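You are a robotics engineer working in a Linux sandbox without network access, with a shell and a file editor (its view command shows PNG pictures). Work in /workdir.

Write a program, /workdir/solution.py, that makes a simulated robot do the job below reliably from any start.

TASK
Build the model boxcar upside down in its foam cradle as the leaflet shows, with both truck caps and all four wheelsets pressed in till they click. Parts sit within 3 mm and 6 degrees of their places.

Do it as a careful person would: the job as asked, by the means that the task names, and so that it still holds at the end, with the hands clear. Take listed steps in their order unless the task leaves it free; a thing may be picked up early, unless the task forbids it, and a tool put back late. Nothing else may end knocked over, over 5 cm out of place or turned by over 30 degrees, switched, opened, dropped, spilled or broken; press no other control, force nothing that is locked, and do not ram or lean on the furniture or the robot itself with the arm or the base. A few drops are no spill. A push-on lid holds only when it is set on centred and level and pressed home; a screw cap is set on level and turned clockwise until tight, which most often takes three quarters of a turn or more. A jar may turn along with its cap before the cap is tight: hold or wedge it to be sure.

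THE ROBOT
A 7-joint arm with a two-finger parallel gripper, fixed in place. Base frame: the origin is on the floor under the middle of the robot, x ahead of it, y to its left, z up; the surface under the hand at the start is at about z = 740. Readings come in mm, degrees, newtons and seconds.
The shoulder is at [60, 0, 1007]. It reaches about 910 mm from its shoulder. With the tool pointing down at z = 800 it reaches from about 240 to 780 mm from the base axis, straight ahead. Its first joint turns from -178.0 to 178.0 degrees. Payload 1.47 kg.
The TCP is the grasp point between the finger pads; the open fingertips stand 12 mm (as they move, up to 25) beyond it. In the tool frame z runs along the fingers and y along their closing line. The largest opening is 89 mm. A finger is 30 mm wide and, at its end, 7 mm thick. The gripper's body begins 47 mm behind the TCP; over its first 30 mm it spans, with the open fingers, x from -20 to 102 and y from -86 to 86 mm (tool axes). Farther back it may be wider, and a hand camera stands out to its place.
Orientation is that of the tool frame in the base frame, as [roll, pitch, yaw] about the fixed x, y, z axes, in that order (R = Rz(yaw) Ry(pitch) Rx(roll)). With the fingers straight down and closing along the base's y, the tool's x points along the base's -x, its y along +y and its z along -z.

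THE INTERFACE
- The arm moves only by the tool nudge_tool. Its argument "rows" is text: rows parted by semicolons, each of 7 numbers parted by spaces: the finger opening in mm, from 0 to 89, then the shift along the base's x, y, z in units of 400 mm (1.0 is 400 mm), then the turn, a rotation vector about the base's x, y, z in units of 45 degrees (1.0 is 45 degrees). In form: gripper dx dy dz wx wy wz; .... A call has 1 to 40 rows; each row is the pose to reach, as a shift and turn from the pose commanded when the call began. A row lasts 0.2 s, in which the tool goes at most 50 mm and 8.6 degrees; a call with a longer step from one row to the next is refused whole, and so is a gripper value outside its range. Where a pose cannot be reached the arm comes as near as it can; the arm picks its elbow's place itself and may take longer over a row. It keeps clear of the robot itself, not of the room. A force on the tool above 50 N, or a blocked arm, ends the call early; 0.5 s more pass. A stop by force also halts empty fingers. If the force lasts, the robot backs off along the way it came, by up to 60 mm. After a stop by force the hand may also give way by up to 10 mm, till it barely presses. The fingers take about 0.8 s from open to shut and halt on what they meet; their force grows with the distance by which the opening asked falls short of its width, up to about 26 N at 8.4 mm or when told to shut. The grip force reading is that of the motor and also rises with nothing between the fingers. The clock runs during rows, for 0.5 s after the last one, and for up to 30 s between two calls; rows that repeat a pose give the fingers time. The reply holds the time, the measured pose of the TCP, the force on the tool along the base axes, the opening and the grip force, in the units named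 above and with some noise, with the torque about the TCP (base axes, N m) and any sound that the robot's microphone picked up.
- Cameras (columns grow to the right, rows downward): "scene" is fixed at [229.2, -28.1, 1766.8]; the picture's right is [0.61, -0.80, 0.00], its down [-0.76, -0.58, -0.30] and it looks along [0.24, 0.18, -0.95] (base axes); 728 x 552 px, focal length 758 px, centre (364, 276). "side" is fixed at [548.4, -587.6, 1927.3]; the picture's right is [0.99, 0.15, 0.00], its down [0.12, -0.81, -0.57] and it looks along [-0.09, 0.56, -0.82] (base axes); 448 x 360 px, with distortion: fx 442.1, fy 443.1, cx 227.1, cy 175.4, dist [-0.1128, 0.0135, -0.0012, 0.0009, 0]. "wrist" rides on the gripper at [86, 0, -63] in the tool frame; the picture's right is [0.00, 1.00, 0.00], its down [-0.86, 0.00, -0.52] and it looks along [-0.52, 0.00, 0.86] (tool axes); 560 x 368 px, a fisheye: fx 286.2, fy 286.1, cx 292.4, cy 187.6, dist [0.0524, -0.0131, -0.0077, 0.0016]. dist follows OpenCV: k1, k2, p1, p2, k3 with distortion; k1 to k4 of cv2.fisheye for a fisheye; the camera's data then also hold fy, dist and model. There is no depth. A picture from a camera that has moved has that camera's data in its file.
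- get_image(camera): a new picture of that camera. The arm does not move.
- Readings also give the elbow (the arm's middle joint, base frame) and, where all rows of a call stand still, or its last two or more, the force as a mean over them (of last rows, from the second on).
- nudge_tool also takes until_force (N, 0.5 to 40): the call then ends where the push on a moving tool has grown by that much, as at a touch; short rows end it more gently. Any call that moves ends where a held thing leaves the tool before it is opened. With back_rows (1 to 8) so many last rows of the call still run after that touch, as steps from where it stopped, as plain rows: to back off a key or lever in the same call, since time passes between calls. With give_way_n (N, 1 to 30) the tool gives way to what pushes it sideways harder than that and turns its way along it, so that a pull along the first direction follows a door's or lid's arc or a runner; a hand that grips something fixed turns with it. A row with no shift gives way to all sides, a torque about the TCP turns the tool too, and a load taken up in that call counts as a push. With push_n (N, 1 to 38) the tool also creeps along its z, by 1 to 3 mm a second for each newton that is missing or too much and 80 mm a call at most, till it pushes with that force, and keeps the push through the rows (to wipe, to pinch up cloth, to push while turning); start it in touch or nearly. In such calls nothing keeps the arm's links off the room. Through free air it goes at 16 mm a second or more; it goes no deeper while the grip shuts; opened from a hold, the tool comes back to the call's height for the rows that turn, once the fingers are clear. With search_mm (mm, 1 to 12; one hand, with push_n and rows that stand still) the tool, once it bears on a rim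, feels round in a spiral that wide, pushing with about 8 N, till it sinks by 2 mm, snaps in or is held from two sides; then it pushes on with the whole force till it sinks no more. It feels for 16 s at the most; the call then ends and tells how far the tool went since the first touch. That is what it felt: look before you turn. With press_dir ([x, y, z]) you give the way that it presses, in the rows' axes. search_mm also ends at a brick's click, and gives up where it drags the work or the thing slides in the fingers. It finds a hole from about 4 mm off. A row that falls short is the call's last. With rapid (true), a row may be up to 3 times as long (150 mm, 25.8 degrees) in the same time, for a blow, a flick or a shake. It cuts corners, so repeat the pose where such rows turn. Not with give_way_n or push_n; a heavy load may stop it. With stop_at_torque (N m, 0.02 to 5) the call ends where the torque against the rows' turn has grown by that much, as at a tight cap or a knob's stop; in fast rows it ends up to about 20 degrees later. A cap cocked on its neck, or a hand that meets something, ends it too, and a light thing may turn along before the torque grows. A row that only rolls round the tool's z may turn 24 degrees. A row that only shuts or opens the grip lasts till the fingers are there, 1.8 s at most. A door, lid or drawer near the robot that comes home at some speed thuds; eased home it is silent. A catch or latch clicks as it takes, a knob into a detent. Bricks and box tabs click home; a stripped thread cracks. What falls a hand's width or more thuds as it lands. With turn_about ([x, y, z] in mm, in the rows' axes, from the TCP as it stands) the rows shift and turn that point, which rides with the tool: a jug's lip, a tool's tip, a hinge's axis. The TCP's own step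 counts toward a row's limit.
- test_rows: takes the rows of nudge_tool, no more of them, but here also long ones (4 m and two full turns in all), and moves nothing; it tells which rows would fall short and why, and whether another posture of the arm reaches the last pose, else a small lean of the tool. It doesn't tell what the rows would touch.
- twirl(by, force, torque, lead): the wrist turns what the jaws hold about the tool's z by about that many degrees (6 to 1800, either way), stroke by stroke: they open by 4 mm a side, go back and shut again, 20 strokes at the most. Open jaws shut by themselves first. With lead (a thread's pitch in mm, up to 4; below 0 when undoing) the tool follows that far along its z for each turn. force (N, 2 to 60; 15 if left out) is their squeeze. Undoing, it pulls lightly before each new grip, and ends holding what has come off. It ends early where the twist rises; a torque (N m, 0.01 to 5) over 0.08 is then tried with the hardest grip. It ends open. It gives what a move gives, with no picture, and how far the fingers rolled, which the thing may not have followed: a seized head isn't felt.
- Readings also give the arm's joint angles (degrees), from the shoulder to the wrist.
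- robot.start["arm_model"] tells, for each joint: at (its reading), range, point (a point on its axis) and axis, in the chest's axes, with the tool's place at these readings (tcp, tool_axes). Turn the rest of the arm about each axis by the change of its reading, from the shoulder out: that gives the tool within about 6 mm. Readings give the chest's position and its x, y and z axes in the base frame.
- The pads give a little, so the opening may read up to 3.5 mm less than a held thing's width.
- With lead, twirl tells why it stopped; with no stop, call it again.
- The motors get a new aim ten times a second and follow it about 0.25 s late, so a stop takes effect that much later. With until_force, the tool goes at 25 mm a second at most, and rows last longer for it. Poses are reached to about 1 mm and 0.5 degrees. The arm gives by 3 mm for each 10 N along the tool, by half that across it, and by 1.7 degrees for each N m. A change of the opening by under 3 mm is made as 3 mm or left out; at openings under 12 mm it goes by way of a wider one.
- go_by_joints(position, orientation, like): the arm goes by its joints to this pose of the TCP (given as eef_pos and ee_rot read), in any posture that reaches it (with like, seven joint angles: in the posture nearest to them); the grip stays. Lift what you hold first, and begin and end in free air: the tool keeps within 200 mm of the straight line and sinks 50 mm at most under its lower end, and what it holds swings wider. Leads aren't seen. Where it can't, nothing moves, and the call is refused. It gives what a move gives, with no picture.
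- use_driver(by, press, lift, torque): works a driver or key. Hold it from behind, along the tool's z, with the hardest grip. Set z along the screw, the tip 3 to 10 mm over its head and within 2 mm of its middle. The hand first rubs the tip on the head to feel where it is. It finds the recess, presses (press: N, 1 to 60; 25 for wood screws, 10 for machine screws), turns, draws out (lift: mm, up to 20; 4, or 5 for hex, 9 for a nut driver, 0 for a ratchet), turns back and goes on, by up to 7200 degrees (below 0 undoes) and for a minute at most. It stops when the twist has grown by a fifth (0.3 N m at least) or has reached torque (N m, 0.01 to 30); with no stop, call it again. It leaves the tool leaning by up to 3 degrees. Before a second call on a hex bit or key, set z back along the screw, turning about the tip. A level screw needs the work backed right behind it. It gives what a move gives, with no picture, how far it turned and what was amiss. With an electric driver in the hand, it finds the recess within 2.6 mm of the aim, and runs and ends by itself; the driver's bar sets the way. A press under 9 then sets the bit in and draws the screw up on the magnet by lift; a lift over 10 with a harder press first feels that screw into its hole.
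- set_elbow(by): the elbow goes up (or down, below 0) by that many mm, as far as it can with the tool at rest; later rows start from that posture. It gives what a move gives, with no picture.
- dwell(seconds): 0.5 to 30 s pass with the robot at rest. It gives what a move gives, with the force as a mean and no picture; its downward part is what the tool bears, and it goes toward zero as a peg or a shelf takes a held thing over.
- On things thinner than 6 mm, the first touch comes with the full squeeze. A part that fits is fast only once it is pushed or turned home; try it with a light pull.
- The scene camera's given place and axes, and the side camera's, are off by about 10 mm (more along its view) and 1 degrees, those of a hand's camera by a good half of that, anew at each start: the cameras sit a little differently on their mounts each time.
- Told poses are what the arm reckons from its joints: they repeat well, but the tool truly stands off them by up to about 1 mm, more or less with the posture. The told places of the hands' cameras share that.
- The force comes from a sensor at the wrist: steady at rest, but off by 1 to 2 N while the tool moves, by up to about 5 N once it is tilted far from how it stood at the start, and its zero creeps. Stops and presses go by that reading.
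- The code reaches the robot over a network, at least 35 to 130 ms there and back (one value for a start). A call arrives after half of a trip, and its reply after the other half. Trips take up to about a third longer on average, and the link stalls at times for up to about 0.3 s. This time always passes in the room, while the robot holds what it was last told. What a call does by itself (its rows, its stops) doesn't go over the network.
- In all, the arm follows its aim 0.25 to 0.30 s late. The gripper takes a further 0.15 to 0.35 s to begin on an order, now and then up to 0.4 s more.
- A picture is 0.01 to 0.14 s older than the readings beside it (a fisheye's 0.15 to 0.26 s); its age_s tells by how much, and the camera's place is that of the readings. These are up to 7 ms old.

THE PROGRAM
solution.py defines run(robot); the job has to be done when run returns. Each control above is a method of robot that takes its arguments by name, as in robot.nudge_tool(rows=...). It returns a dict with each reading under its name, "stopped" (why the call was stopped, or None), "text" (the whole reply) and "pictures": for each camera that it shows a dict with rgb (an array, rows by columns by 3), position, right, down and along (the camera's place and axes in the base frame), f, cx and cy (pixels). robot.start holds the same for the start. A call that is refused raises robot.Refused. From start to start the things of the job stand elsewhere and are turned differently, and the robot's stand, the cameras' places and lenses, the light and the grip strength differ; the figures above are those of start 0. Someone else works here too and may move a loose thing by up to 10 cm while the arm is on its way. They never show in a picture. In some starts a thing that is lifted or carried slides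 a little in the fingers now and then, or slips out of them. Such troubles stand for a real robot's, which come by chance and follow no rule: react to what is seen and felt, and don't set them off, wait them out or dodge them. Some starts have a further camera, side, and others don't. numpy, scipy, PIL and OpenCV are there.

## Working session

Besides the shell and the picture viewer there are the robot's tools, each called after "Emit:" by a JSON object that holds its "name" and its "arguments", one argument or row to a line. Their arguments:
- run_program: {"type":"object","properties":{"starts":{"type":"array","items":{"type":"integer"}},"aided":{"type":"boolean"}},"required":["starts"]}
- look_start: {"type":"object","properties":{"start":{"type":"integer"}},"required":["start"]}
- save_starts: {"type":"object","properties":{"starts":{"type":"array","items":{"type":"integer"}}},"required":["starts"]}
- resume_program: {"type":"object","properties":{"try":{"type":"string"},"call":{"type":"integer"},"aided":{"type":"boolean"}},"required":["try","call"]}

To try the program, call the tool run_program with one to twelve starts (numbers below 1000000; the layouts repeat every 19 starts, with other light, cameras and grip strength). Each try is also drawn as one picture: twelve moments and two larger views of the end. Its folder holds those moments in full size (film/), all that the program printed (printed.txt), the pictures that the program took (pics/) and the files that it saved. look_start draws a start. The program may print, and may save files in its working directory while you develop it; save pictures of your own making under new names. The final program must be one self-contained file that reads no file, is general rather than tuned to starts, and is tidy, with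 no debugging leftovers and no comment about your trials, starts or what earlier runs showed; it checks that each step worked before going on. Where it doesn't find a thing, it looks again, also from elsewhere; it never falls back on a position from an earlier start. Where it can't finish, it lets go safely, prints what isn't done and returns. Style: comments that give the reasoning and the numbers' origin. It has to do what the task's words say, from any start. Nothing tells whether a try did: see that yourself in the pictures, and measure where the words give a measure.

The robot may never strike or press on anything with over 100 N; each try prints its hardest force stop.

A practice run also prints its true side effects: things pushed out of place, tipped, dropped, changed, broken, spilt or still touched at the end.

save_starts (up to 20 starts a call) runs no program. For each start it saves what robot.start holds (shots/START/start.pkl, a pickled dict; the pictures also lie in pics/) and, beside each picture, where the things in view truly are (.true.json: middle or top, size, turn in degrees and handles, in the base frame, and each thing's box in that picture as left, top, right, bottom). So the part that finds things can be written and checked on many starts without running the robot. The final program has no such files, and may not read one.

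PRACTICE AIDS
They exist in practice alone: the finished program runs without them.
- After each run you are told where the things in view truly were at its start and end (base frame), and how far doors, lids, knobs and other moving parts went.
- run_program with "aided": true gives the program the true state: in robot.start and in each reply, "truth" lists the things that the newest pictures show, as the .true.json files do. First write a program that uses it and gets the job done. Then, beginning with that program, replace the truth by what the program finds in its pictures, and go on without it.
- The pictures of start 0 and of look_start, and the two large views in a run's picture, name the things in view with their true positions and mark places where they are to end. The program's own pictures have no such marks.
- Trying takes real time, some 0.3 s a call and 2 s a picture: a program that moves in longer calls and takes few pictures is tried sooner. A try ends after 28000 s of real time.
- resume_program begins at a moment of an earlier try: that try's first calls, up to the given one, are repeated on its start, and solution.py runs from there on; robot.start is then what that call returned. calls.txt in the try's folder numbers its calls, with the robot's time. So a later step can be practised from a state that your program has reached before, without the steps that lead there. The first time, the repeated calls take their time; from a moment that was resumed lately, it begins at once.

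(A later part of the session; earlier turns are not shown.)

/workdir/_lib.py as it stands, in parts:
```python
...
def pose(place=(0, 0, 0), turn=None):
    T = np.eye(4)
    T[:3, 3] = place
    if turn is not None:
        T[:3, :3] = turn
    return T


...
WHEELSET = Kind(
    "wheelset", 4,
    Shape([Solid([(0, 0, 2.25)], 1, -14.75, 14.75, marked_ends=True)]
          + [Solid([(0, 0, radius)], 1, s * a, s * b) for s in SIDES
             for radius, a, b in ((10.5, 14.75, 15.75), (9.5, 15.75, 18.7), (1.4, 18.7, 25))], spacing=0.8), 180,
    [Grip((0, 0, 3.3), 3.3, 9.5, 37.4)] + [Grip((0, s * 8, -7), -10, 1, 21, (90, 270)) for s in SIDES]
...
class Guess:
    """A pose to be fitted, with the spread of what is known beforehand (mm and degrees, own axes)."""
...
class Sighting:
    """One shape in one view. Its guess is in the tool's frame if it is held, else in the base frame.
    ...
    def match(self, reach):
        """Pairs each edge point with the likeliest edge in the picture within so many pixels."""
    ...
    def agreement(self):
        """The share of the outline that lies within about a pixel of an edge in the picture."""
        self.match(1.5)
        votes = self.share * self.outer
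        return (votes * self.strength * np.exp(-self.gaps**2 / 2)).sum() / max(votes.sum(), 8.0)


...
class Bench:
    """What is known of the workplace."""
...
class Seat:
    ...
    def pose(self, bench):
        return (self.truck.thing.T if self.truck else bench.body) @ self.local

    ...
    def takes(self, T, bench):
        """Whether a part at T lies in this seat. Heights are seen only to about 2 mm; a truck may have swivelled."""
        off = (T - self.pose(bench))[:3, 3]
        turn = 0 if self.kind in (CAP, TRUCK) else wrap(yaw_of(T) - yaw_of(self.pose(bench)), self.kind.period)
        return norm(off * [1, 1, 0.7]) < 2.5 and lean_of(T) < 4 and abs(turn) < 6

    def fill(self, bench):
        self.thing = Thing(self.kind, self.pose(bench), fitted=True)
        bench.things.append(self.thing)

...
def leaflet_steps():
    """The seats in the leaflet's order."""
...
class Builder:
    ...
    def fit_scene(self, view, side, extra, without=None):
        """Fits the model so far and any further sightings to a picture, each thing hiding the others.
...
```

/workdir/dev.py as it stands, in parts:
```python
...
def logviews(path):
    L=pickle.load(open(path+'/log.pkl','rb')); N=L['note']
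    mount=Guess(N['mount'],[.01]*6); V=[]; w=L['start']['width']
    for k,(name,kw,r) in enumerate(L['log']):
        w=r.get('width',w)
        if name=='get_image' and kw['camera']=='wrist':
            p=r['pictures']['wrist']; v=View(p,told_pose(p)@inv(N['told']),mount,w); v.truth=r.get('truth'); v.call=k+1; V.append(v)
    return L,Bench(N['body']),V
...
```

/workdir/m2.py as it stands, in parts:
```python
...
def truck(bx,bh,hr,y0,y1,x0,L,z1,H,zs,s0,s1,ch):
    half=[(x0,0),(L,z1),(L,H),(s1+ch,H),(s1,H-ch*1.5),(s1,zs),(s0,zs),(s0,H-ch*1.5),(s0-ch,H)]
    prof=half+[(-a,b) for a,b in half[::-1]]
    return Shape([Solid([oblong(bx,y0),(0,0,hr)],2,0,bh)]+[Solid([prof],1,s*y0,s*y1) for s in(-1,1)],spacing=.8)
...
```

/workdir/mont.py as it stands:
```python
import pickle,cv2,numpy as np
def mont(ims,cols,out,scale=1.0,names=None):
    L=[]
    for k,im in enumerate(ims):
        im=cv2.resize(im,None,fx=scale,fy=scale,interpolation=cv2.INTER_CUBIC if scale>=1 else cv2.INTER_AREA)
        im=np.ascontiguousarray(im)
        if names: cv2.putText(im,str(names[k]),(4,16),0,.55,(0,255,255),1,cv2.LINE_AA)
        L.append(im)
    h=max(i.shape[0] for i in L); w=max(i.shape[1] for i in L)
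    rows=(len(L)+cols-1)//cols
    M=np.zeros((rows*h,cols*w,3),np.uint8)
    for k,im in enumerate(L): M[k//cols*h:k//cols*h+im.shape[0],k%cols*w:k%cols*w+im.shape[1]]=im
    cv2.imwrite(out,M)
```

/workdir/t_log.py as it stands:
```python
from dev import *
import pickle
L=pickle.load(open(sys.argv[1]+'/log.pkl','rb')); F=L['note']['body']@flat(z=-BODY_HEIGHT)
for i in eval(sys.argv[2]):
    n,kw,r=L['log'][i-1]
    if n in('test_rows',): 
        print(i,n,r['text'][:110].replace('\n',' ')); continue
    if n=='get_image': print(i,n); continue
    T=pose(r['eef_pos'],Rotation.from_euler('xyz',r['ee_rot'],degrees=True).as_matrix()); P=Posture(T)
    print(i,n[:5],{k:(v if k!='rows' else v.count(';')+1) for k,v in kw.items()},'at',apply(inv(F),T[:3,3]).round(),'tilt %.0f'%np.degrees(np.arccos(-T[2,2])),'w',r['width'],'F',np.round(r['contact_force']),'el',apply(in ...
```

View /workdir/v/a.png

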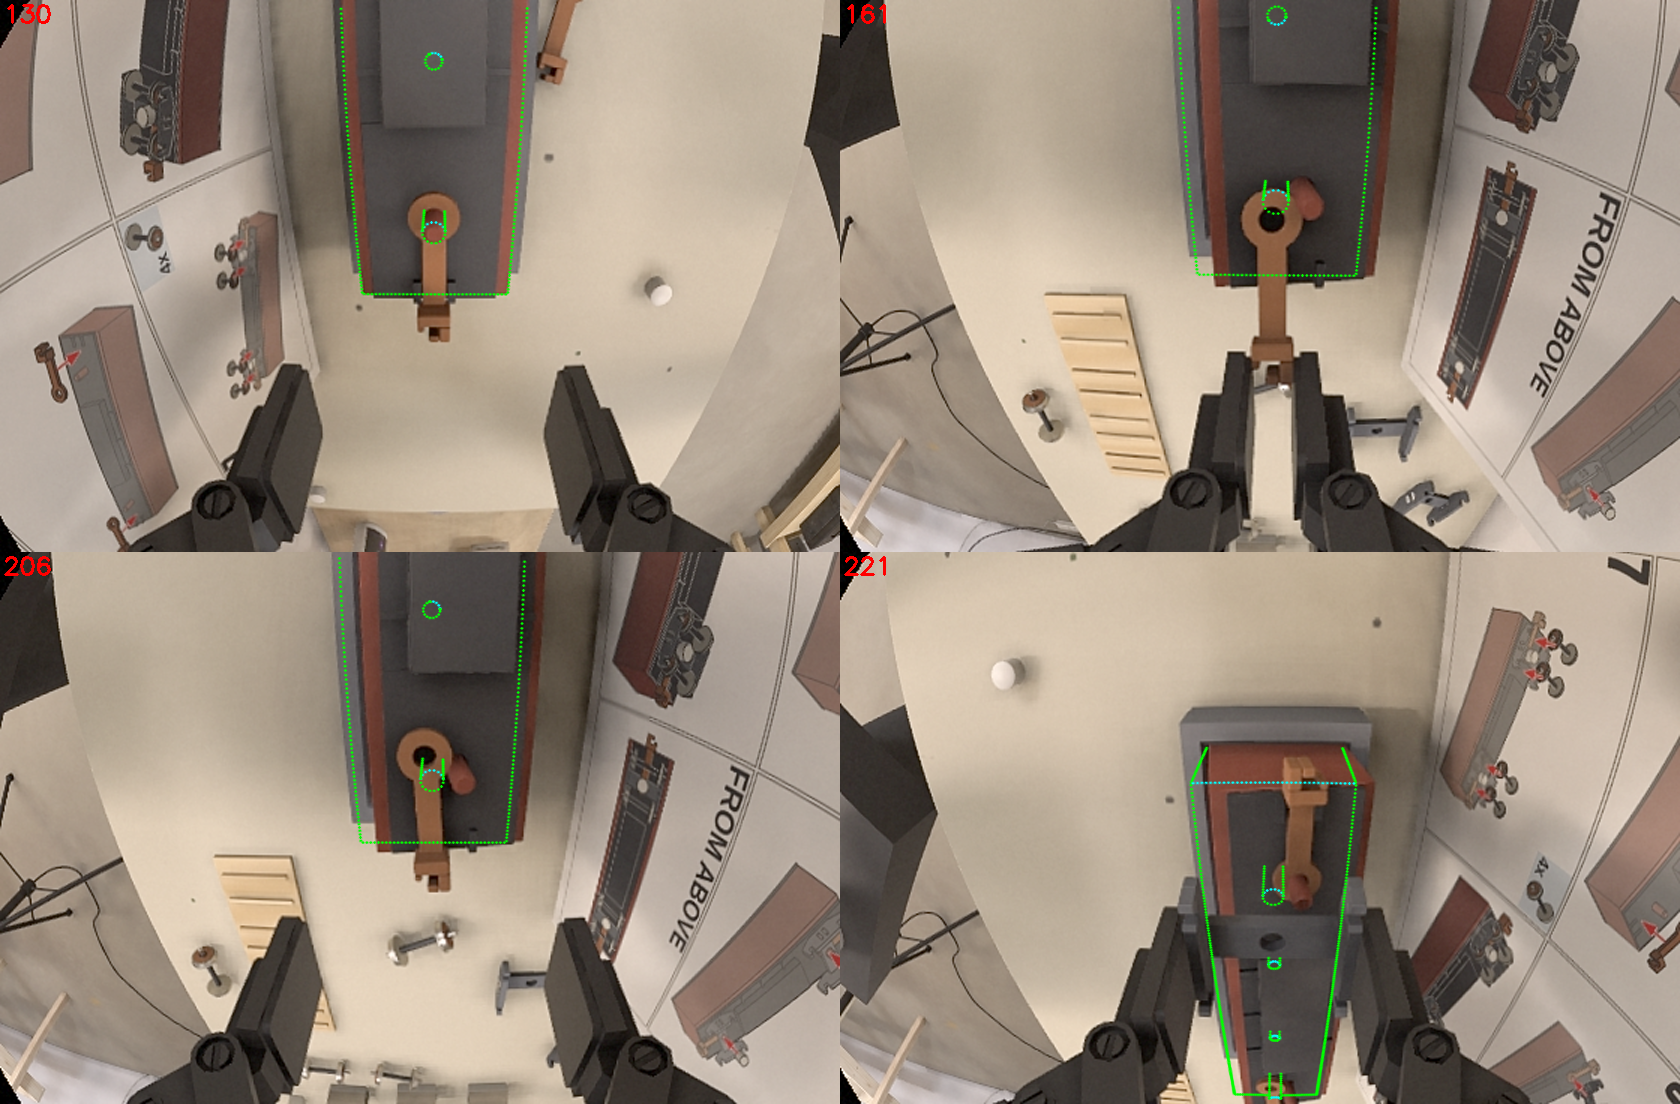

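```bash
cd /workdir && python - <<'E'
import glob,re,collections
import numpy as np
A=collections.defaultdict(list)
for f in sorted(glob.glob('runs/0[34]*/dev.txt')):
    if int(f[5:8])<36: continue
    for l in open(f):
        m=re.match(r'(\d+) (measure|check|final).* body (\d\.\d+)',l)
        if m: A[m[2]].append((float(m[3]),f[5:-8],int(m[1])))
for k,v in A.items():
    a=np.array([x[0] for x in v]); print(k,len(a),np.percentile(a,[0.1,1,5,50]).round(2)); print('  ',[x for x in sorted(v) if x[0]<0.62 and '374' not in x[1]][:40])
E
cat src/j_survey.py; sed -n 120,218p src/i_stray.py
```

```text
measure 2845 [0.07 0.51 0.74 0.89]
   [(0.29, '037_start328', 74), (0.33, '043_start411', 101), (0.36, '043_start411', 114), (0.41, '043_start411', 111), (0.42, '039_start350', 165), (0.44, '036_start304', 157), (0.44, '041_start362', 87), (0.44, '048_start371', 77), (0.45, '043_start411', 117), (0.46, '036_start304', 151), (0.46, '043_start411', 107), (0.48, '048_start371', 90), (0.5, '036_start301', 79), (0.5, '037_start330', 95), (0.5, '039_start343', 97), (0.51, '039_start343', 94), (0.51, '039_start344', 80), (0.52, '041_start361', 74), (0.53, '037_start328', 77), (0.53, '037_start330', 86), (0.53, '041_start356', 123), (0.53, '048_start369', 77), (0.54, '037_start328', 80), (0.55, '037_start313', 73), (0.55, '048_start375', 106), (0.55, '048_start388', 92), (0.56, '038_start341', 77), (0.57, '036_start322', 76), (0.57, '037_start329', 88), (0.57, '037_start332', 101), (0.57, '039_start348', 92), (0.57, '039_start351', 86), (0.57, '048_start365', 73), (0.58, '036_start304', 154), (0.58, '036_start322', 79), (0.59, '039_start348', 105), (0.59, '048_start371', 80), (0.6, '036_start314', 87), (0.6, '037_start328', 83), (0.6, '037_start329', 85)]
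check 910 [0.64 0.75 0.81 0.92]
   []
final 519 [0.72 0.75 0.79 0.9 ]
   []
# ---------------------------------------------------------------- getting to know the bench

TABLE_HEIGHT = 740.0  # as told; the body is then touched to get its true height


def first_glance(pictures):
    """The body's rough pose from the pictures of cameras that have not been calibrated."""
    views = [View(picture, told_pose(picture), Guess(np.eye(4), np.ones(6))) for picture in pictures]
    body, _ = red_oblong(views, TABLE_HEIGHT + BODY_HEIGHT)
    # Its edges give the heading to a degree, but the arm may hide them from one camera or another.
    fitted = (body_in(view, body) for view in views)
    return next((flat(*body[:3, 3], yaw_of(T)) for T in fitted if T is not None), body)


def locate_body(arm):
    """Finds the body, and with it the true mount of the hand's camera: (pilot, [(view, body in it), ...])."""
    body = first_glance(arm.robot.start["pictures"].values())
    pilot, found = Pilot(arm, Bench(body)), []
    bench = pilot.bench
    pilot.leave_shelving()
    # Views from opposite sides tell an offset of the camera from an offset of the body.
    for distance, turn in ((260, 90), (190, 0), (190, 180), (260, 0), (260, 180)):
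        view = pilot.look_at(bench.body[:3, 3], distance, yaw_of(bench.body) + turn)
        seen = body_in(view, bench.body) if view else None
        if seen is not None:
            if not found:
                bench.set_body(flat(*seen[:2, 3], bench.body[2, 3], yaw_of(seen)))
            found.append((view, inv(view.camera()) @ seen))
        if len(found) == 3:
            break
    else:
        raise Trouble("the boxcar's body was not found")
    bench.set_body(calibrate(found, arm.mount, bench.body))
    above = bench.body @ pose((0, 0, tip_length(0) + 12), downward(180))
    if not (pilot.travel(above, 0) and arm.feel(-22 * UP, TOUCH)):
        raise Trouble("the body could not be touched")
    touched = flat(*bench.body[:2, 3], arm.tool[2, 3] - tip_length(0), yaw_of(bench.body))
    arm.rise(30)
    arm.jaws(89)
    bench.set_body(calibrate(found, arm.mount, touched))
    return pilot, found


def survey(pilot, found):
    """Looks over the whole table. The far views of the body also fix its heading better."""
    bench, views = pilot.bench, []
    # Six views from 270 mm cover the table; the first and the last take in the leaflet's corners.
    for x, y in ((-290, 80), (-280, -110), (-90, -120), (110, -120), (310, -110), (320, 80)):
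        views.append(pilot.look_at(apply(bench.frame, (x, y, 0)), 270))
    views = [view for view in views if view]
    found = found + [(view, inv(view.camera()) @ bench.body) for view in views]
    bench.set_body(calibrate(found, pilot.arm.mount, bench.body))
    views = [view for view, _ in found]
    for x, y, distance in ((-250, 40, 330), (250, 40, 330), (-200, 20, 230), (200, 20, 230)):
        leaflet, sure = find_leaflet(views, bench)
        if sure:
            break
        view = pilot.look_at(apply(bench.frame, (x, y, 0)), distance)
        views += [view] if view else []
    bench.leaflet = leaflet
    for view in views[3:]:
        notice(view, bench)


def sweep(pilot, near, distance):
    """Pictures of the table where it is marked as unseen, from near this point outwards."""
    bench = pilot.bench
    free = ~hidden(bench.cells + UP, bench.frame[:3, 3] + 1e5 * UP, bench.fixed_blocks())
    point = near
    for _ in range(14):
        bench.unseen[norm(bench.cells - point) < 40] = 0
        view = pilot.look_at(point, distance)
        if view:
            yield view
        unseen = cv2.GaussianBlur(bench.unseen * free, (0, 0), 3) * bench.unseen * free
        if unseen.max() < 0.05:
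            return
        point = bench.cells.reshape(-1, 3)[(unseen * np.exp(-norm(bench.cells - near) / 80)).argmax()]


def search(pilot, kind, near, fallen):
    """Looks near a point, then everywhere again from other heights, till it has found one more such part.

    A part that has fallen may lie any way up, so what has its colour is examined from several sides.
    """
    bench, known = pilot.bench, pilot.bench.loose(kind)
    near = near * [1, 1, 0] + bench.level * UP
    bench.unseen[norm(bench.cells - near) < 170] = 1
    leads, tried = [], []
    for distance, examinations in ((250, 2 * fallen), (230, 4), (180, 3)):
        for view in sweep(pilot, near, distance):
            plan = notice(view, bench)
            new = [thing for thing in bench.loose(kind) if thing not in known and thing.score > 0.45]
            dbg('search', kind.name, apply(inv(bench.frame), view.camera()[:3, 3])[:2], [round(t.score, 2) for t in new])
            if new:
                return True
            # Most parts come to rest within some 120 mm of where they fell.
            leads += [(strength / (1 + (norm((point - near)[:2]) / 150) ** 2), point)
                      for strength, point in hints(kind, plan, bench) if strength > 0.2]
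        for _ in range(examinations):
            leads = [(strength, point) for strength, point in leads if all(norm(point - other) > 35 for other in tried)]
            if leads:
                tried.append(max(leads, key=lambda lead: lead[0])[1])
                if examine(pilot, kind, tried[-1]):
                    return True
        bench.unseen[:] = 1
    return False


        while len(left) and len(kept) < count:
            kept.append(left[0])
            left = left[norm(marks[left] - marks[left[0]]) > apart]
        return poses[kept]

    def seeds(self, count=12000):
        """Random poses with a point of the part where the pictures agree on its colour."""
        steps = np.arange(-60, 60, 3.0)
        floor = grid_of(self.near[0] + steps, self.near[1] + steps) + self.bench.level * UP
        points = np.vstack([floor + z * UP for z in np.arange(2, 100, 4.0)])
        chances = np.clip(self.colour(points, self.votes), 0.001, 1) ** 3 * np.exp(-norm(points - self.near) / 25)
        poses = twists(np.c_[np.zeros((count, 5)), RANDOM.uniform(-180, 180, count)])
        # Most parts land about upright.
        poses[:, :3, :3] = poses[:, :3, :3] @ Rotation.from_quat(
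            RANDOM.normal(size=(count, 4)) + RANDOM.choice([0, 8], (count, 1)) * [0, 0, 0, 1]).as_matrix()
        poses[:, :3, 3] = RANDOM.choice(points.reshape(-1, 3), count, p=(chances / chances.sum()).ravel())
        return poses @ twists(np.c_[-RANDOM.choice(self.inner, count), np.zeros((count, 3))])

    def leads(self):
        """The best poses of a random search, on the colours first and then on the edges."""
        poses = self.climb(self.seeds(), [], 2, False)[:1000]
        poses = self.climb(poses, np.geomspace(5, 1, 50), 1, False)
        poses = self.climb(self.distinct(poses, 150, 2), np.geomspace(2, 0.5, 40), 0.5, True)
        # A part's outline looks much the same when it is turned over or end for end.
        turns = np.array([pose(turn=turn) for turn in Rotation.create_group("O").as_matrix()])
        poses = (self.distinct(poses, 8, 3)[:, None] @ turns).reshape(-1, 4, 4)
        poses = self.climb(poses, np.geomspace(3, 1, 30), 1, False)
        return self.climb(poses[:100], np.geomspace(2, 0.4, 70), 0.5, True)[:8]

    def judge(self, T, askew=True):
        """Fits the part from this pose to all the pictures. Returns it as a thing, with its merit."""
        kind, bench, sightings = self.kind, self.bench, []
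        guess = Guess(T @ pose(-kind.middle), [3, 3, 3, 8, 8, 8] if askew else [3, 3, 0.3, 0.01, 0.01, 8])
        known = [(t.kind.shape, t.T) for t in bench.things if norm(t.middle() - T[:3, 3]) < 60 + t.kind.high[0]]
        for plan in self.plans:
            screens = [Sighting(plan.view, shape, Guess(S, np.ones(6))) for shape, S in known + [(BODY, bench.body)]]
            sightings.append(Sighting(plan.view, kind.shape, guess, screens=screens))
        fit(sightings, [guess], (3, 2, 1.5, 1.5))
        thing = Thing(kind, kind.righted(guess.T), np.mean([s.agreement() for s in sightings]))
        thing.askew, thing.sure = askew, True
        # A part has to rest on something, and can't be within anything. The blocks are right to some 5 mm.
        afloat, within = clearance(thing.blocks(), bench.blocks()), -clearance(thing.blocks(), bench.fixed_blocks())
        thing.merit = (sum(s.evidence() for s in sightings) / self.full
                       + 0.3 * self.merit((guess.T @ pose(kind.middle))[None], self.votes, False)[0]
                       - 0.02 * max(0, afloat - 5, within - 7))
        return thing

    def find(self, expected=None):
        """The likeliest thing. An expected pose also tells between two that look alike."""
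        def worth(thing):
            return thing.merit + (0 if expected is None else 0.02 * thing.T[:3, 2] @ expected[:3, 2])

        middle = pose(self.kind.middle)
        things = [] if expected is None else [self.judge(expected @ middle)]
        for _ in range(3):
            things += map(self.judge, self.leads())
            best = max(things, key=worth)
            if best.merit > 0.4:
                break
        best = max([best] + [self.judge(best.T @ middle @ pose(turn=spin(axis, 180))) for axis in "xyz"], key=worth)
        # If it lies about upright on the table, it is likeliest to lie quite so.
        height = self.bench.level + self.kind.middle[2] - self.kind.low[2]
        upright = self.judge(flat(*best.middle()[:2], height, yaw_of(best.T)), askew=False)
        self.dev = [round(t.merit, 2) for t in (best, upright)]
        alike = lean_of(best.T) < 5 and norm(best.middle() - upright.middle()) < 3
        if alike or upright.merit > best.merit - 0.03 * (lean_of(best.T) < 20):
            return upright
        # Shading can put a fit out by 15 degrees, but with nothing to lean on, a part lies on one of its faces.
        down = best.T[:3, :3] @ self.kind.rest(-best.T[2, :3])
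        rested = tipping(down, -UP, best.middle()) @ best.T
        if down[2] < -0.93 and lean_of(rested) > 20 and clearance(best.blocks(), self.bench.blocks()[1:]) > 2:
            best.T = self.kind.grounded(rested, self.bench.level)
        return best


def examine(pilot, kind, point, expected=None):
    """Looks at a place from three sides and enters the part that lies there. Tells whether there is one."""
    bench = pilot.bench
    sides = unit(np.array([(0, -0.5, 0.87), (0.45, 0.05, 0.87), (-0.45, 0.05, 0.87)])) @ bench.frame[:3, :3].T
    for first in (True, False):
        views = [pilot.look_at(point, 260 if kind is UNDERFRAME else 180, side=side) for side in sides]
        if not any(views):
            return False
        hunt = Hunt(kind, point, [view for view in views if view], bench)
        thing = hunt.find(expected)
        dbg('examine', kind.name, apply(inv(bench.frame), point).round(), '->', apply(inv(bench.frame), thing.middle()).round(), 'askew' if thing.askew else 'flat', round(lean_of(thing.T)), hunt.dev, round(thing.score, 2))
        NOTE.setdefault('hunts', []).append((len(pilot.arm.robot.log), kind.name, point, expected, thing.T, sum(map(bool, views)), [(t.kind.name, t.T, t.score, t.fitted) for t in bench.things]))
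        # A part in its true pose has a merit of 0.2 to 0.7; one that is fitted to something else, up to 0.15.
        if thing.merit < 0.16 - 0.06 * first or not bench.over_table(thing.middle(), -5):
            return False
        if thing.merit > 0.3:
            break
        point, expected = thing.middle(), thing.T
    if thing.score < 0.5:
        return False
    bench.things = [t for t in bench.things if t.score > 0.5 or not t.overlaps(thing)] + [thing]
    return True
```

```bash
cd /workdir && cat src/f_arm.py; sed -n 1,60p runs/048_start370/dev.txt | cut -c1-200; grep -n "def fit_in_hand" -A48 src/h_find.py
```

```text
# ---------------------------------------------------------------- the arm

class Trouble(Exception):
    """A step did not work; the text says why."""


def swing_and_heading(tool):
    """Splits the tool's turn into a heading, followed by a swing (a rotation vector) off the plumb."""
    axis = np.cross(-UP, tool[:3, 2])
    swing = unit(axis) * np.arctan2(norm(axis), -tool[2, 2])
    return swing, yaw_of(Rotation.from_rotvec(-swing).as_matrix() @ tool[:3, :3])


def stride(start, end, step, wound=None):
    """Poses from start (left out) to end, turning the way that keeps the last joint in its range."""
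    (swing0, heading0), (swing1, heading1) = swing_and_heading(start), swing_and_heading(end)
    wind0, wind1 = Posture(start).wind, Posture(end).wind
    if wound is not None:
        wind0 = wound + wrap(wind0 - wound)
    # Heading and wind add up to the arm's bearing, which changes by less than half a turn.
    turn = wrap(heading1 + wind1 - heading0 - wind0) + wind0 - wind1
    if abs(wrap(heading1 - heading0)) < 8:
        turn = wrap(heading1 - heading0)
    degrees = abs(turn) + np.degrees(norm(swing1 - swing0))  # a row may turn by 8.6 at most
    count = int(max(1, np.ceil(norm(end[:3, 3] - start[:3, 3]) / step), np.ceil(degrees / 8)))
    return [pose(start[:3, 3] + t * (end - start)[:3, 3],
                 Rotation.from_rotvec(swing0 + t * (swing1 - swing0)).as_matrix() @ downward(heading0 + t * turn))
            for t in np.arange(1, count + 1) / count]


class Arm:
    """Moves in absolute poses. The robot's rows count from the pose last commanded, the aim."""

    def __init__(self, robot):
        self.robot, self.heard, self.knocks = robot, [], 0
        self.note(robot.start)
        self.aim, self.opening = self.tool, min(89.0, self.width)
        self.told_mount = inv(self.tool) @ told_pose(robot.start["pictures"]["wrist"])
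        self.mount = Guess(self.told_mount, [8, 8, 8, 0.6, 0.6, 0.6])

    def note(self, reply):
        self.tool = pose(reply["eef_pos"], Rotation.from_euler("xyz", reply["ee_rot"], degrees=True).as_matrix())
        self.width, self.stopped = reply["width"], reply["stopped"]
        self.wound, self.elbow = reply["joint angles"][6], np.array(reply["elbow"])
        self.force = np.array(reply["contact_force"])
        self.heard += re.findall("snap|click|pop", str(reply.get("heard")))

    def rows(self, poses):
        rows, last = [], np.zeros(3)
        for T in poses:
            turn = Rotation.from_matrix(T[:3, :3] @ self.aim[:3, :3].T).as_rotvec(degrees=True)
            # Past half a turn the rotation vector has to run on, not flip over.
            last = min(turn, turn - 360 * unit(turn), key=lambda vector: norm(vector - last))
            values = (self.opening, *(T[:3, 3] - self.aim[:3, 3]) / 400, *last / 45)
            rows.append(" ".join(f"{value:.6f}" for value in values))
        return "; ".join(rows)

    def can_follow(self, poses):
        every = len(poses) // 40 + 1
        return "would fall short" not in self.robot.test_rows(rows=self.rows(poses[::-every][::-1]))["text"]

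    def follow(self, poses, **options):
        """Runs through the poses, a row each, and tells whether nothing ended that early."""
        for k in range(0, len(poses), 36):
            some = poses[k:k + 36]
            self.note(self.robot.nudge_tool(rows=self.rows(some), **options))
            start, self.aim = self.aim, some[-1]
            miss = untwist(inv(self.aim) @ self.tool)
            if "on the row's line" in str(self.stopped):
                # Such moves are straight, and the aim stays on their line, as far along as the tool got.
                way = unit((self.aim - start)[:3, 3])
                self.aim = shifted(self.aim, way * (way @ (self.tool - self.aim)[:3, 3]))
                return False
            if self.stopped or norm(miss[:3]) > 4 or norm(miss[3:]) > 3:
                self.aim = self.tool
                if re.search("blocked|passed its limit", str(self.stopped)):
                    self.back_out([start] + some)
                return False
        return True

    def back_out(self, way):
        """After a knock, goes back a little along the way it came, which is known to be free."""
        reached = np.argmin([norm(untwist(inv(T) @ self.tool) * [1, 1, 1, 4, 4, 4]) for T in way])
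        rows = []
        for T in way[max(0, reached - 2):max(1, reached)][::-1]:
            rows += stride(rows[-1] if rows else self.aim, T, 15)
        self.note(self.robot.nudge_tool(rows=self.rows(rows)))
        self.aim, self.knocks = self.tool, self.knocks + 1
        if self.knocks == 3:
            raise Trouble("the arm keeps meeting something that it hasn't seen")

    def go(self, goal, step=30, rest=1, **options):
        return self.follow(stride(self.aim, goal, step, self.wound) + [goal] * rest, **options)

    def rise(self, height, step=15):
        return self.go(shifted(self.aim, height * UP), step)

    def feel(self, shift, force, step=1.0):
        """Shifts by this much at most, and tells whether it met that force on the way."""
        self.go(shifted(self.aim, shift), step, rest=0, until_force=force)
        return bool(self.stopped)

    def push(self, force, **options):
        """Pushes along the fingers with this force. The aim sinks meanwhile, by the arm's give."""
        self.note(self.robot.nudge_tool(rows=self.rows([self.aim] * 4), push_n=force, **options))

    def ease_off(self, height):
        """Rises from a push, and takes the aim afresh from where the arm then is."""
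        self.note(self.robot.nudge_tool(rows=self.rows([shifted(self.aim, k * UP) for k in np.linspace(2, height, 8)]
                                                       + [shifted(self.aim, height * UP)] * 2)))
        self.aim = self.tool

    def jaws(self, opening):
        self.opening = float(np.clip(opening, 0, 89))
        return self.follow([self.aim] * 3)

    def look(self):
        picture = self.robot.get_image(camera="wrist")["pictures"]["wrist"]
        return View(picture, told_pose(picture) @ inv(self.told_mount), self.mount, self.width)


35 things [('underfr', 0.72), ('wheelse', 0.7), ('steel w', 0.82), ('truck f', 0.78), ('truck f', 0.74), ('coupler', 0.82), ('coupler', 0.81), ('wheelse', 0.75), ('wheelse', 0.73), ('wheelse', 0.71), 
38 approach steel weight w22 turn 0 tilt 0 slide 0 skew 0 moved [-0.74 -0.28  0.   -0.    0.    0.23] agree 0.91 True
41 down False 0.1
42 shut 22.1 22
47 measure slack [-0.3  -0.21  0.16 -0.12] body 0.85 truck [] hand [ 0.54  0.85 -0.07 -0.1   0.2  -0.22] 0.88
47 off [-0.52  0.68 20.64  0.05  0.18 -0.14]
50 measure slack [-0.24  0.   -0.02 -0.02] body 0.86 truck [] hand [ 0.68  0.81  0.13 -0.07 -0.04 -0.15] 0.87
50 off [ 0.36 -0.29  9.89  0.01 -0.08 -0.16]
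51 sunk steel weight 0.69
57 check steel weight slack [ 0.2   0.03 -0.2  -0.02] body 0.90 truck [] [-0.25  0.16  0.65 -0.37  0.58 -0.08] 0.94
61 approach underframe w30 turn 180 tilt 0 slide 0 skew 0 moved [ 0.02 -0.27  0.    0.    0.   -0.07] agree 0.88 True
64 down False -0.11
65 shut 29.9 30
70 measure slack [ 0.54 -0.04 -0.01 -0.  ] body 0.84 truck [] hand [ 0.28 -0.72 -0.19  0.09  0.2  -0.12] 0.79
70 off [-0.48  0.53 33.73  0.04 -0.29 -0.14]
73 measure slack [ 0.02 -0.18  0.   -0.01] body 0.66 truck [] hand [ 0.35 -0.73 -0.23  0.17  0.19 -0.12] 0.78
73 off [ 1.16  0.08 22.21  0.34  0.14 -0.12]
75 LOST underframe [ -0.32   0.85 117.46]
79 search underframe [-0.71  0.87] []
82 search underframe [ -1.   -43.82] []
85 search underframe [ 0.03 45.68] []
88 search underframe [-134.81    1.08] []
91 search underframe [135.86   0.9 ] []
94 search underframe [-119.76  -43.97] []
97 search underframe [416.83  14.9 ] []
100 search underframe [416.31 -72.06] []
103 search underframe [317.94 130.55] []
112 examine underframe [-49.  15.  68.] -> [-18.  -1.  75.] askew 142 [0.05, -0.53] 0.64
122 examine underframe [-97. -17.  64.] -> [ 16. -10.  77.] askew 175 [0.06, -0.44] 0.58
126 search underframe [0.15 0.34] []
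129 search underframe [  0.08 -43.85] []
132 search underframe [ 0.58 45.74] []
135 search underframe [-210.27  -14.48] []
138 search underframe [210.58 -13.97] []
141 search underframe [-223.14   78.32] []
144 search underframe [257.16  98.53] []
147 search underframe [-330.11 -164.03] []
151 search underframe [ 329.89 -163.82] []
155 search underframe [-104.62 -193.82] []
158 search underframe [ 105.88 -179.07] []
162 search underframe [411.2   60.25] []
165 search underframe [407.84 -26.79] []
175 examine underframe [ 68. -13.  67.] -> [-1.  1. 65.] askew 165 [-0.02, -0.56] 0.83
184 examine underframe [43. 16. 67.] -> [-1.  0. 71.] askew 1 [0.04, -0.6] 0.75
187 search underframe [-4.83 16.7 ] []
190 search underframe [105.56 -43.83] []
193 search underframe [-119.78  -44.49] []
196 search underframe [   0.06 -164.36] []
199 search underframe [-194.87   46.36] []
202 search underframe [225.57  61.02] []
205 search underframe [ 210.21 -164.59] []
208 search underframe [-209.28 -179.56] []
212 search underframe [-313.77  -43.78] []
212 Traceback (most recent call last):
  File "solution.py", line 2535, in run
    builder.build()
    ~~~~~~~~~~~~~^^
  File "solution.py", line 2264, in build
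    self.fit_part(seat)
    ~~~~~~~~~~~~~^^^^^^
228:def fit_in_hand(view, kind, planned, otherwise):
229-    """The sighting of a held part. The pads set its middle, roll and heading; along them it may have slid."""
230-    small, reach = kind in (CAP, WHEELSET), max(8, kind.high[0] // 4)
231-    guess = Guess(planned, [4, 0.4, 0.3 if small else 1, 0.3, 0.3 if small else 1, 2 if kind is COUPLER else 0.3])
232-    sighting = Sighting(view, kind.shape, guess, held=True)
233-    sags = (0,) if small else range(0, 9, 2)
234-    sighting.hunt([flat(x, 0, -z) for x in np.arange(-reach, reach + 0.1, 0.5) for z in sags], 4)
235-    # The picture doesn't tell how far away a small part is. A grasp is right to within 2.5 mm along the
236-    # pads, so a part that seems further out has slid down instead. After a miss it is read otherwise.
237-    along = (inv(planned) @ guess.T)[0, 3]
238-    if small and abs(along) > 1.2 and (along > 2.5) != otherwise:
239-        eye = apply(inv(guess.T), view.mount.T[:3, 3])
240-        guess.T = guess.prior = guess.T @ pose(eye * -along / eye[0])
241-    return sighting
242-
243-
244-def spot(plan, bench):
245-    """The loose things that one picture shows."""
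246-    view, things = plan.view, []
247-    for kind in KINDS:
248-        for T, match in plan.seeds(kind):
249-            # A coupler's two ends look much alike from afar.
250-            ends = [T, T @ flat(2 * kind.middle[0], yaw=180)] if kind is COUPLER else [T]
251-            T, agreement = max((settle(view, kind, end, bench.level) for end in ends), key=lambda result: result[1])
252-            thing = Thing(kind, T, agreement * min(1.0, match / 0.6))
253-            if thing.score > 0.45 and bench.over_table(thing.middle(), -5):
254-                sure = thing.score > 0.65
255-                thing.score *= plan.worth(thing)
256-                if sure and kind is not HOLDER:
257-                    plan.strike_out(thing)
258-                if thing.score > 0.25:
259-                    things.append(thing)
260-    return things
261-
262-
263-def notice(view, bench):
264-    """Brings what is known of the loose things up to date with a picture."""
265-    plan = Plan(view, bench)
266-    new = spot(plan, bench)
267-    bench.unseen[plan.shows(bench.cells, 0.75)] = 0
268-    old = [t for t in bench.things if not (t.fitted or t.askew)]
269-    for thing in old[:]:
270-        twins = [t for t in new if t.kind is thing.kind and norm(t.middle() - thing.middle()) < 12]
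271-        twin = max(twins, key=lambda t: t.score, default=None)
272-        if twin:
273-            new.remove(twin)
274-            if twin.score > 0.8 * thing.score:
275-                thing.T, thing.score = twin.T, twin.score
276-        elif plan.shows(apply(thing.T, thing.kind.shape.corners), 0.75).all():
```

```bash
cd /workdir && sed -n 1,120p src/i_stray.py; grep -h "adopt" runs/*/dev.txt | awk '{$1="";print}' | sort | uniq -c; python - <<'E'
import glob,re,collections
import numpy as np
A=collections.defaultdict(list)
for f in sorted(glob.glob('runs/0[34]*/dev.txt')):
    if int(f[5:8])<36 or '374' in f: continue
    kind=None
    for l in open(f):
        m=re.match(r'\d+ approach (\w+ ?[a-v]*)',l)
        if m: kind=m[1].strip()
        m=re.match(r'(\d+) (measure).* body (\d\.\d+)',l)
        if m: A[kind].append((float(m[3]),f[5:-8],int(m[1])))
for k,v in A.items():
    a=np.array([x[0] for x in v]); print(k,len(a),np.percentile(a,[0,1,5,50]).round(2),sorted(v)[:3])
E
```

```text
# ---------------------------------------------------------------- finding a part that lies any way up

FOAM = Shape([box(-125, 125, -39, 39, 0, 29)])
PAINTED = Shape([box(-114, 114, -28, 28, 29, BODY_HEIGHT)])


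def grown(mask, cells):
    return cv2.dilate(mask.astype(np.uint8), np.ones((2 * cells + 1,) * 2)) > 0


def strangeness(plan, bench):
    """0 where the plan has the colour of what is known to be there, 1 where it has another."""
    eye = plan.view.camera()[:3, 3]
    layers = [(FOAM, bench.frame), (PAINTED, bench.frame)]
    layers += [(t.kind.shape, t.T) for t in sorted(bench.things, key=lambda t: t.middle()[2]) if t.score > 0.5]
    rays, front = unit(plan.points - eye), np.where(plan.shown & bench.over_table(plan.points, 3), 0, -1)
    for k, (shape, T) in enumerate(layers, 1):
        corners = unit(apply(T, shape.corners) - eye)
        axis = unit(corners.mean(0))
        mask = plan.framed & (rays @ axis > (corners @ axis).min())
        mask[mask] = shape.hides(apply(inv(T), eye + 900 * rays[mask]), apply(inv(T), eye))
        front[mask] = k
    strange = (front >= 0).astype(np.float32)
    for k in np.unique(front[front >= 0]):
        usual, near = np.median(plan.tints[front == k], axis=0), grown(front == k, 2)
        light, red, blue = (plan.tints[near] - usual).T
        # Shadows and side faces are darker by up to a half, and a little paler.
        odd = np.max([ramp(light, 0.15, 0.3), ramp(-light, 0.6, 0.9),
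                      ramp(np.hypot(red, blue) - 0.25 * norm(usual[1:]), 0.05, 0.11)], axis=0)
        strange[near] = np.minimum(strange[near], odd * (k == 0 or layers[k - 1][0] is not WHEELSET.shape))
    return cv2.medianBlur(strange, 3)


def votes_for(kind, plan, bench):
    """For a part speaks its own colour in a strange place; against it, a known thing of another colour."""
    strange = strangeness(plan, bench)
    alike = np.maximum(plan.maps[kind], strange * (kind is WHEELSET))
    # A wheelset's polished wheels mirror what they lie on, so the usual colour says little against one.
    votes = plan.framed * (strange * alike - (1 - alike) * (1 - 0.7 * strange) * (0.3 if kind is WHEELSET else 1))
    # A patch that is much wider than the part is something else.
    around = cv2.GaussianBlur(np.maximum(votes, 0), (0, 0), 16 if kind is UNDERFRAME else 6)
    return (votes - 2 * np.maximum(around - 0.55, 0)).astype(np.float32)


def hints(kind, plan, bench):
    """Where a picture shows something of this kind's colour that isn't known: (strength, point)."""
    votes = cv2.GaussianBlur(np.maximum(votes_for(kind, plan, bench), 0), (0, 0), 3 + kind.high[0] / 15)
    eye, blocks = plan.view.camera()[:3, 3], bench.blocks()
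    votes *= bench.over_table(plan.points, -5)
    for _ in range(4):
        at = np.unravel_index(votes.argmax(), votes.shape)
        # It lies where its line of sight first meets something.
        ray = np.linspace(eye, plan.points[at], 60)
        yield votes[at], ray[max(30, (~hidden(ray, eye, blocks)).sum() - 1)]
        votes[norm(plan.points - plan.points[at]) < 20 + kind.high[0]] = 0


class Hunt:
    """The search for a part's pose near a point, in pictures from several sides. It works on poses of the middle."""

    def __init__(self, kind, near, views, bench):
        self.kind, self.near, self.bench, self.plans = kind, near, bench, [Plan(view, bench) for view in views]
        self.votes = [votes_for(kind, plan, bench) for plan in self.plans]
        self.rows = kind.shape.rows[RANDOM.permutation(len(kind.shape.rows))[:120]] - [kind.middle, *np.zeros((3, 3))]
        self.inner = self.rows[:, 0] - 0.8 * (self.rows[:, 2] + self.rows[:, 3])
        self.radii = np.sqrt((self.inner**2).mean(0).sum() - (self.inner**2).mean(0))  # about its three axes
        # The votes that the part's edges could win in plain sight.
        plain = Guess(pose(near - kind.middle), np.ones(6))
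        self.full = max(30, sum(Sighting(view, kind.shape, plain).outline().share.sum() for view in views))

    def colour(self, points, votes):
        """The mean vote of the pictures on these points."""
        total = 0
        for plan, vote in zip(self.plans, votes):
            eye, corner = plan.view.camera()[:3, 3], plan.points[0, 0]
            rays = (points - eye) @ spin("z", plan.yaw)
            cells = (rays * ((corner - eye)[2] / rays[..., 2:]) + (eye - corner) @ spin("z", plan.yaw)) / plan.STEP
            total = total + cv2.remap(vote, cells[..., :2].astype(np.float32), None, cv2.INTER_LINEAR)
        # No point can lie within the table, the cradle or the body.
        x, y, z = np.moveaxis(apply(inv(self.bench.frame), points), -1, 0)
        buried = -z
        for length, width, height in (FOAM.corners.max(0), PAINTED.corners.max(0)):
            buried = np.maximum(buried, np.minimum(np.minimum(length - abs(x), width - abs(y)), height - z) - 1)
        return total / len(votes) - 0.3 * np.clip(buried, 0, 5)

    def edges(self, poses):
        """How well the part's edges lie on edges of the pictures, in each of these poses."""
        total = 0
        for plan in self.plans:
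            T = inv(plan.view.camera()) @ poses
            rows = np.einsum("nij,mkj->knmi", T[:, :3, :3], self.rows, optimize=True)
            points = rows[0] + T[:, None, :3, 3]
            uv = plan.view.project(points)
            normals = unit(plan.view.project(points + 0.1 * rows[1]) - uv)[..., ::-1] * [1, -1]
            faces = ((rows[2:] * points).sum(-1) < 0).sum(0)
            tensor = cv2.remap(plan.view.tensor, uv.astype(np.float32), None, cv2.INTER_LINEAR)
            total = total + (sharpness(tensor, normals, 20) ** 2 * np.choose(faces, (0, 1, 0.5))).mean(1)
        return total / len(self.plans)

    def merit(self, poses, votes, sharp):
        points = np.swapaxes(poses[:, :3, :3] @ self.inner[:120 if sharp else 60].T, 1, 2) + poses[:, None, :3, 3]
        return self.colour(points, votes).mean(1) + (2 * self.edges(poses) if sharp else 0)

    def climb(self, poses, steps, blur, sharp):
        """Tries random moves of these sizes (mm) on each pose, and keeps what gains. The best come first."""
        votes = [cv2.GaussianBlur(vote, (0, 0), blur) for vote in self.votes]
        merits = self.merit(poses, votes, sharp)
        for step in steps:
            moves = RANDOM.normal(size=(len(poses), 6)) * (RANDOM.random((len(poses), 6)) < 0.5)
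            tried = poses @ twists(moves * step * np.r_[1, 1, 1, np.degrees(1 / self.radii)])
            gains = self.merit(tried, votes, sharp) - merits
            poses[gains > 0], merits = tried[gains > 0], merits + np.maximum(gains, 0)
        return poses[np.argsort(-merits)]

    def distinct(self, poses, count, apart):
        """The first few of these poses that differ by so much."""
        spreads = poses[:, :3, :3] * self.inner.var(0) @ np.swapaxes(poses[:, :3, :3], 1, 2)
        marks = np.c_[poses[:, :3, 3], spreads.reshape(-1, 9) / self.radii.max()]
        kept, left = [], np.arange(len(poses))
        while len(left) and len(kept) < count:
      2  adopt truck frame at the right end
      4  adopt wheelset at the left end
steel 215 [0.72 0.74 0.82 0.91] [(0.72, '036_start311', 55), (0.73, '043_start411', 58), (0.74, '036_start314', 51)]
underframe 285 [0.29 0.4  0.52 0.8 ] [(0.29, '037_start328', 74), (0.33, '043_start411', 101), (0.36, '043_start411', 114)]
coupler 577 [0.42 0.7  0.8  0.94] [(0.42, '039_start350', 165), (0.44, '036_start304', 157), (0.46, '036_start304', 151)]
truck frame 392 [0.72 0.73 0.78 0.88] [(0.72, '036_start311', 226), (0.72, '036_start311', 229), (0.73, '037_start329', 198)]
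truck cap 414 [0.62 0.75 0.79 0.87] [(0.62, '036_start315', 307), (0.65, '036_start315', 310), (0.67, '036_start315', 288)]
wheelset 896 [0.65 0.74 0.8  0.88] [(0.65, '048_start369', 427), (0.68, '037_start324', 477), (0.68, '043_start411', 534)]
```

```bash
cd /workdir && grep -E "^(15[0-9]|16[0-9]|17[0-9]|18[0-5]) " runs/039_start350/dev.txt | cut -c1-190; echo; grep -E "^(14[5-9]|15[0-9]|16[0-9]|17[0-9]) " runs/036_start304/dev.txt | cut -c1-190; python t_log.py runs/039_start350 "range(160,172)" | cut -c1-130;  python t_log.py runs/036_start304 "range(146,158)" | cut -c1-130
```

```text
152 approach coupler w12 turn 180 tilt 0 slide 0 skew 0 moved [-7.28  5.78 -0.   -0.    0.   11.97] agree 0.11 False
156 approach coupler w12 turn 180 tilt 0 slide 0 skew 0 moved [ 0.22 -0.15  0.17 -0.   -0.   -0.01] agree 0.94 True
159 down False -0.32
160 shut 12.0 12
165 measure slack [-0.09 -1.03  0.16 -0.07] body 0.42 truck [] hand [-1.35 -2.33 -2.9  -0.01 -1.64  2.51] 0.61
165 off [ 0.79 -0.04 30.    0.21  1.54  3.16]
168 measure slack [-0.7   0.8  -0.14 -0.38] body 0.82 truck [] hand [-0.95 -1.69 -2.94  0.05 -4.34  1.61] 0.85
168 off [-1.17 -2.07 20.83  0.39  2.44 -0.62]
171 measure slack [-0.55  0.87 -0.33 -0.3 ] body 0.94 truck [] hand [-0.88 -1.59 -2.99  0.03 -4.57  1.42] 0.87
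171 off [-2.64  0.21 17.56  0.24  0.38 -0.4 ]
174 measure slack [-0.51  0.66 -0.24 -0.31] body 0.95 truck [] hand [-0.85 -1.55 -3.12  0.03 -4.69  1.37] 0.89
174 off [-1.54 -0.63 17.99 -0.03  0.06  0.05]
176 sunk coupler at the right end 3.96
182 check coupler at the right end slack [-0.37  0.87 -0.2  -0.33] body 0.92 truck [] [ 0.43 -0.    0.93 -0.32  0.82 -0.87] 0.9

145 shut 11.8 12
151 measure slack [0.12 0.66 0.   0.09] body 0.46 truck [] hand [-1.93 -0.5   2.16  0.04 -1.13  0.18] 0.36
151 off [-2.25  1.51 34.03 -0.44  1.01  0.14]
154 measure slack [-0.92  1.29  0.35  0.23] body 0.58 truck [] hand [-6.39 -0.37 -0.55 -0.12  0.62 -0.73] 0.31
154 off [ 1.36  1.62 15.34  0.24 -1.17 -1.12]
157 measure slack [-1.04  0.23  0.08  0.09] body 0.44 truck [] hand [-4.25 -0.24 -4.13  0.02 -0.72  1.1 ] 0.29
157 off [ 0.54 -1.71 15.85  0.44  1.36  2.03]
160 measure slack [-0.95  0.99  0.37  0.08] body 0.69 truck [] hand [ 0.41 -0.45 -0.3  -0.02  0.83  1.38] 0.25
160 off [ 3.13 -1.6  20.54 -0.18 -1.68  0.33]
162 sunk coupler at the right end 16.28
162 LOST coupler [130.57  -1.13 111.26]
167 search coupler [131.06  -0.42] []
170 search coupler [ 90.24 -44.17] []
173 search coupler [105.14  46.33] []
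176 search coupler [159.72  52.14] []
179 search coupler [-44.9   46.78] []
160 nudge {'rows': 3} at [-178.  -48.   26.] tilt 1 w 12.0 F [0. 0. 1.] el [-122. -340.  546.] J [41, 11, 12, 143, -6, 26, 10]  
161 nudge {'rows': 5} at [-178.  -48.   56.] tilt 1 w 12.0 F [0. 0. 1.] el [-123. -365.  554.] J [40, 6, 13, 143, -3, 32, 8]  
162 test_rows every row is in reach
163 nudge {'rows': 28} at [133.   1. 125.] tilt 0 w 12.3 F [-1. -3.  4.] el [ -79. -322.  536.] J [36, 16, -21, 116, 8, 50, -126] 
164 nudge {'rows': 2} at [133.   1. 125.] tilt 0 w 12.3 F [-2. -3.  4.] el [ -79. -322.  536.] J [36, 16, -21, 116, 8, 50, -126]  
165 get_image
166 nudge {'rows': 4} at [132.   2. 113.] tilt 2 w 12.3 F [0. 0. 3.] el [ -76. -316.  532.] J [35, 18, -21, 115, 10, 49, -125]  
167 nudge {'rows': 2} at [132.   1. 113.] tilt 2 w 12.3 F [ 0. -0.  3.] el [ -76. -316.  532.] J [35, 18, -21, 115, 10, 49, -125] 
168 get_image
169 nudge {'rows': 4} at [131.  -1. 110.] tilt 4 w 12.0 F [ 0. -0.  1.] el [ -72. -313.  530.] J [33, 18, -20, 115, 13, 51, -127] 
170 nudge {'rows': 2} at [131.  -1. 110.] tilt 4 w 12.0 F [0. 0. 1.] el [ -73. -313.  530.] J [33, 18, -20, 115, 13, 51, -127]  
171 get_image
146 nudge {'rows': 5} at [-296.   -6.   57.] tilt 0 w 11.8 F [-0. -0. -0.] el [-189. -327.  538.] J [51, 14, 10, 131, -4, 35, 151]
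147 test_rows every row is in reach
148 nudge {'rows': 36} at [ 130. -140.   72.] tilt 0 w 11.8 F [-0. -0. -0.] el [-130. -359.  549.] J [44, 10, -42, 137, 12, 36, -1
149 nudge {'rows': 11} at [132.  -2. 124.] tilt 1 w 12.6 F [-2. -5.  2.] el [-136. -290.  517.] J [45, 24, -37, 109, 18, 54, -136]
150 nudge {'rows': 2} at [132.  -1. 124.] tilt 1 w 12.6 F [-2. -4.  2.] el [-136. -290.  517.] J [45, 24, -37, 109, 18, 54, -136] 
151 get_image
152 nudge {'rows': 4} at [138.  -2. 110.] tilt 1 w 12.9 F [ 1. -8.  4.] el [-131. -283.  513.] J [43, 26, -36, 109, 20, 52, -138] 
153 nudge {'rows': 2} at [138.  -2. 110.] tilt 1 w 12.9 F [ 1. -8.  4.] el [-131. -283.  513.] J [43, 26, -36, 109, 20, 52, -138] 
154 get_image
155 nudge {'rows': 4} at [136.   1. 113.] tilt 1 w 12.9 F [ 1. -8.  4.] el [-133. -286.  515.] J [44, 25, -36, 110, 18, 51, -138] 
156 nudge {'rows': 2} at [135.   0. 113.] tilt 1 w 12.9 F [ 1. -8.  4.] el [-133. -286.  515.] J [44, 25, -36, 110, 18, 51, -138] 
157 get_image
```

```bash
cd /workdir && cat > t_absent.py <<'E'
from dev import *
import re,_lib
_lib.NOTE={}; _lib.dbg=lambda *a:None
class P: pass
# agreement of each seat's part where it is absent: the picture of the check before, at the same end
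import collections
R=collections.defaultdict(list)
for run in sorted(glob.glob('runs/048_*'))[:int(sys.argv[1])]:
    if not os.path.exists(run+'/log.pkl') or '374' in run: continue
    L,bench,V=logviews(run); byc={v.call:v for v in V}
    names=[str(s) for s in leaflet_steps()]
    last={}
    for l in open(run+'/dev.txt'):
        m=re.match(r'(\d+) check (.*) slack',l)
        if m: last.setdefault(m[2],[]).append(int(m[1]))
    # (picture of seat k's check, seat j absent)
    for k,j in ((0,1),(4,6),(5,7),(2,4),(6,8),(7,10),(1,2),(1,1),(0,0)):
        if names[k] not in last: continue
        v=byc[last[names[k]][-1]]
        bench=Bench(L['note']['body']); p=P(); p.arm=P(); p.bench=bench; p.arm.robot=P(); p.arm.robot.log=[]
        b=Builder(p)
        for s in b.seats[:min(k+1,j)]: s.fill(bench)
        seat=b.seats[j]
        if seat.truck and not seat.truck.thing: continue
        seat.fill(bench); T=seat.pose(bench); kind=seat.kind
        part=Sighting(v,kind.shape,Guess(T,[0.5, 0.5, 1.5, 1, 0.1 if kind is WHEELSET else 1, 3]))
        b.fit_scene(v,seat.side,[part],without=seat)
        R[names[k],names[j]].append('%.2f%s'%(part.agreement(),'*' if seat.takes(part.guess.T,bench) else ''))
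for k,v in R.items(): print(k,' '.join(v))
E
sed -i 's/^import re,_lib/import re,_lib,os/' t_absent.py; time python t_absent.py 12
```

```text
('steel weight', 'underframe') 0.15* 0.20* 0.10* 0.23* 0.15* 0.29* 0.15* 0.25* 0.08* 0.14* 0.17*
('truck frame at the left end', 'truck cap at the left end') 0.07* 0.28* 0.09* 0.20* 0.05* 0.13* 0.33* 0.06* 0.10* 0.06*
('truck frame at the right end', 'truck cap at the right end') 0.03* 0.27* 0.09* 0.24* 0.07* 0.16* 0.28* 0.14* 0.10* 0.15*
('coupler at the left end', 'truck frame at the left end') 0.36* 0.40* 0.39* 0.42* 0.40 0.36 0.41* 0.39* 0.37* 0.39*
('truck cap at the left end', 'wheelset at the left end') 0.32* 0.45* 0.37* 0.42* 0.33* 0.40* 0.45* 0.36* 0.37* 0.38*
('truck cap at the right end', 'wheelset at the right end') 0.34* 0.44* 0.37* 0.46* 0.35* 0.34* 0.47* 0.35* 0.35* 0.36*
('underframe', 'coupler at the left end') 0.20* 0.26* 0.14* 0.28* 0.18* 0.13* 0.32* 0.13* 0.19* 0.19*
('underframe', 'underframe') 0.86* 0.88* 0.90* 0.90* 0.84* 0.86* 0.85* 0.85* 0.86* 0.87*
('steel weight', 'steel weight') 0.89* 0.93* 0.97* 0.95* 0.93* 0.94* 0.93* 0.95* 0.94* 0.93* 0.96*
real	0m44.244s
user	0m43.310s
sys	0m1.135s
```

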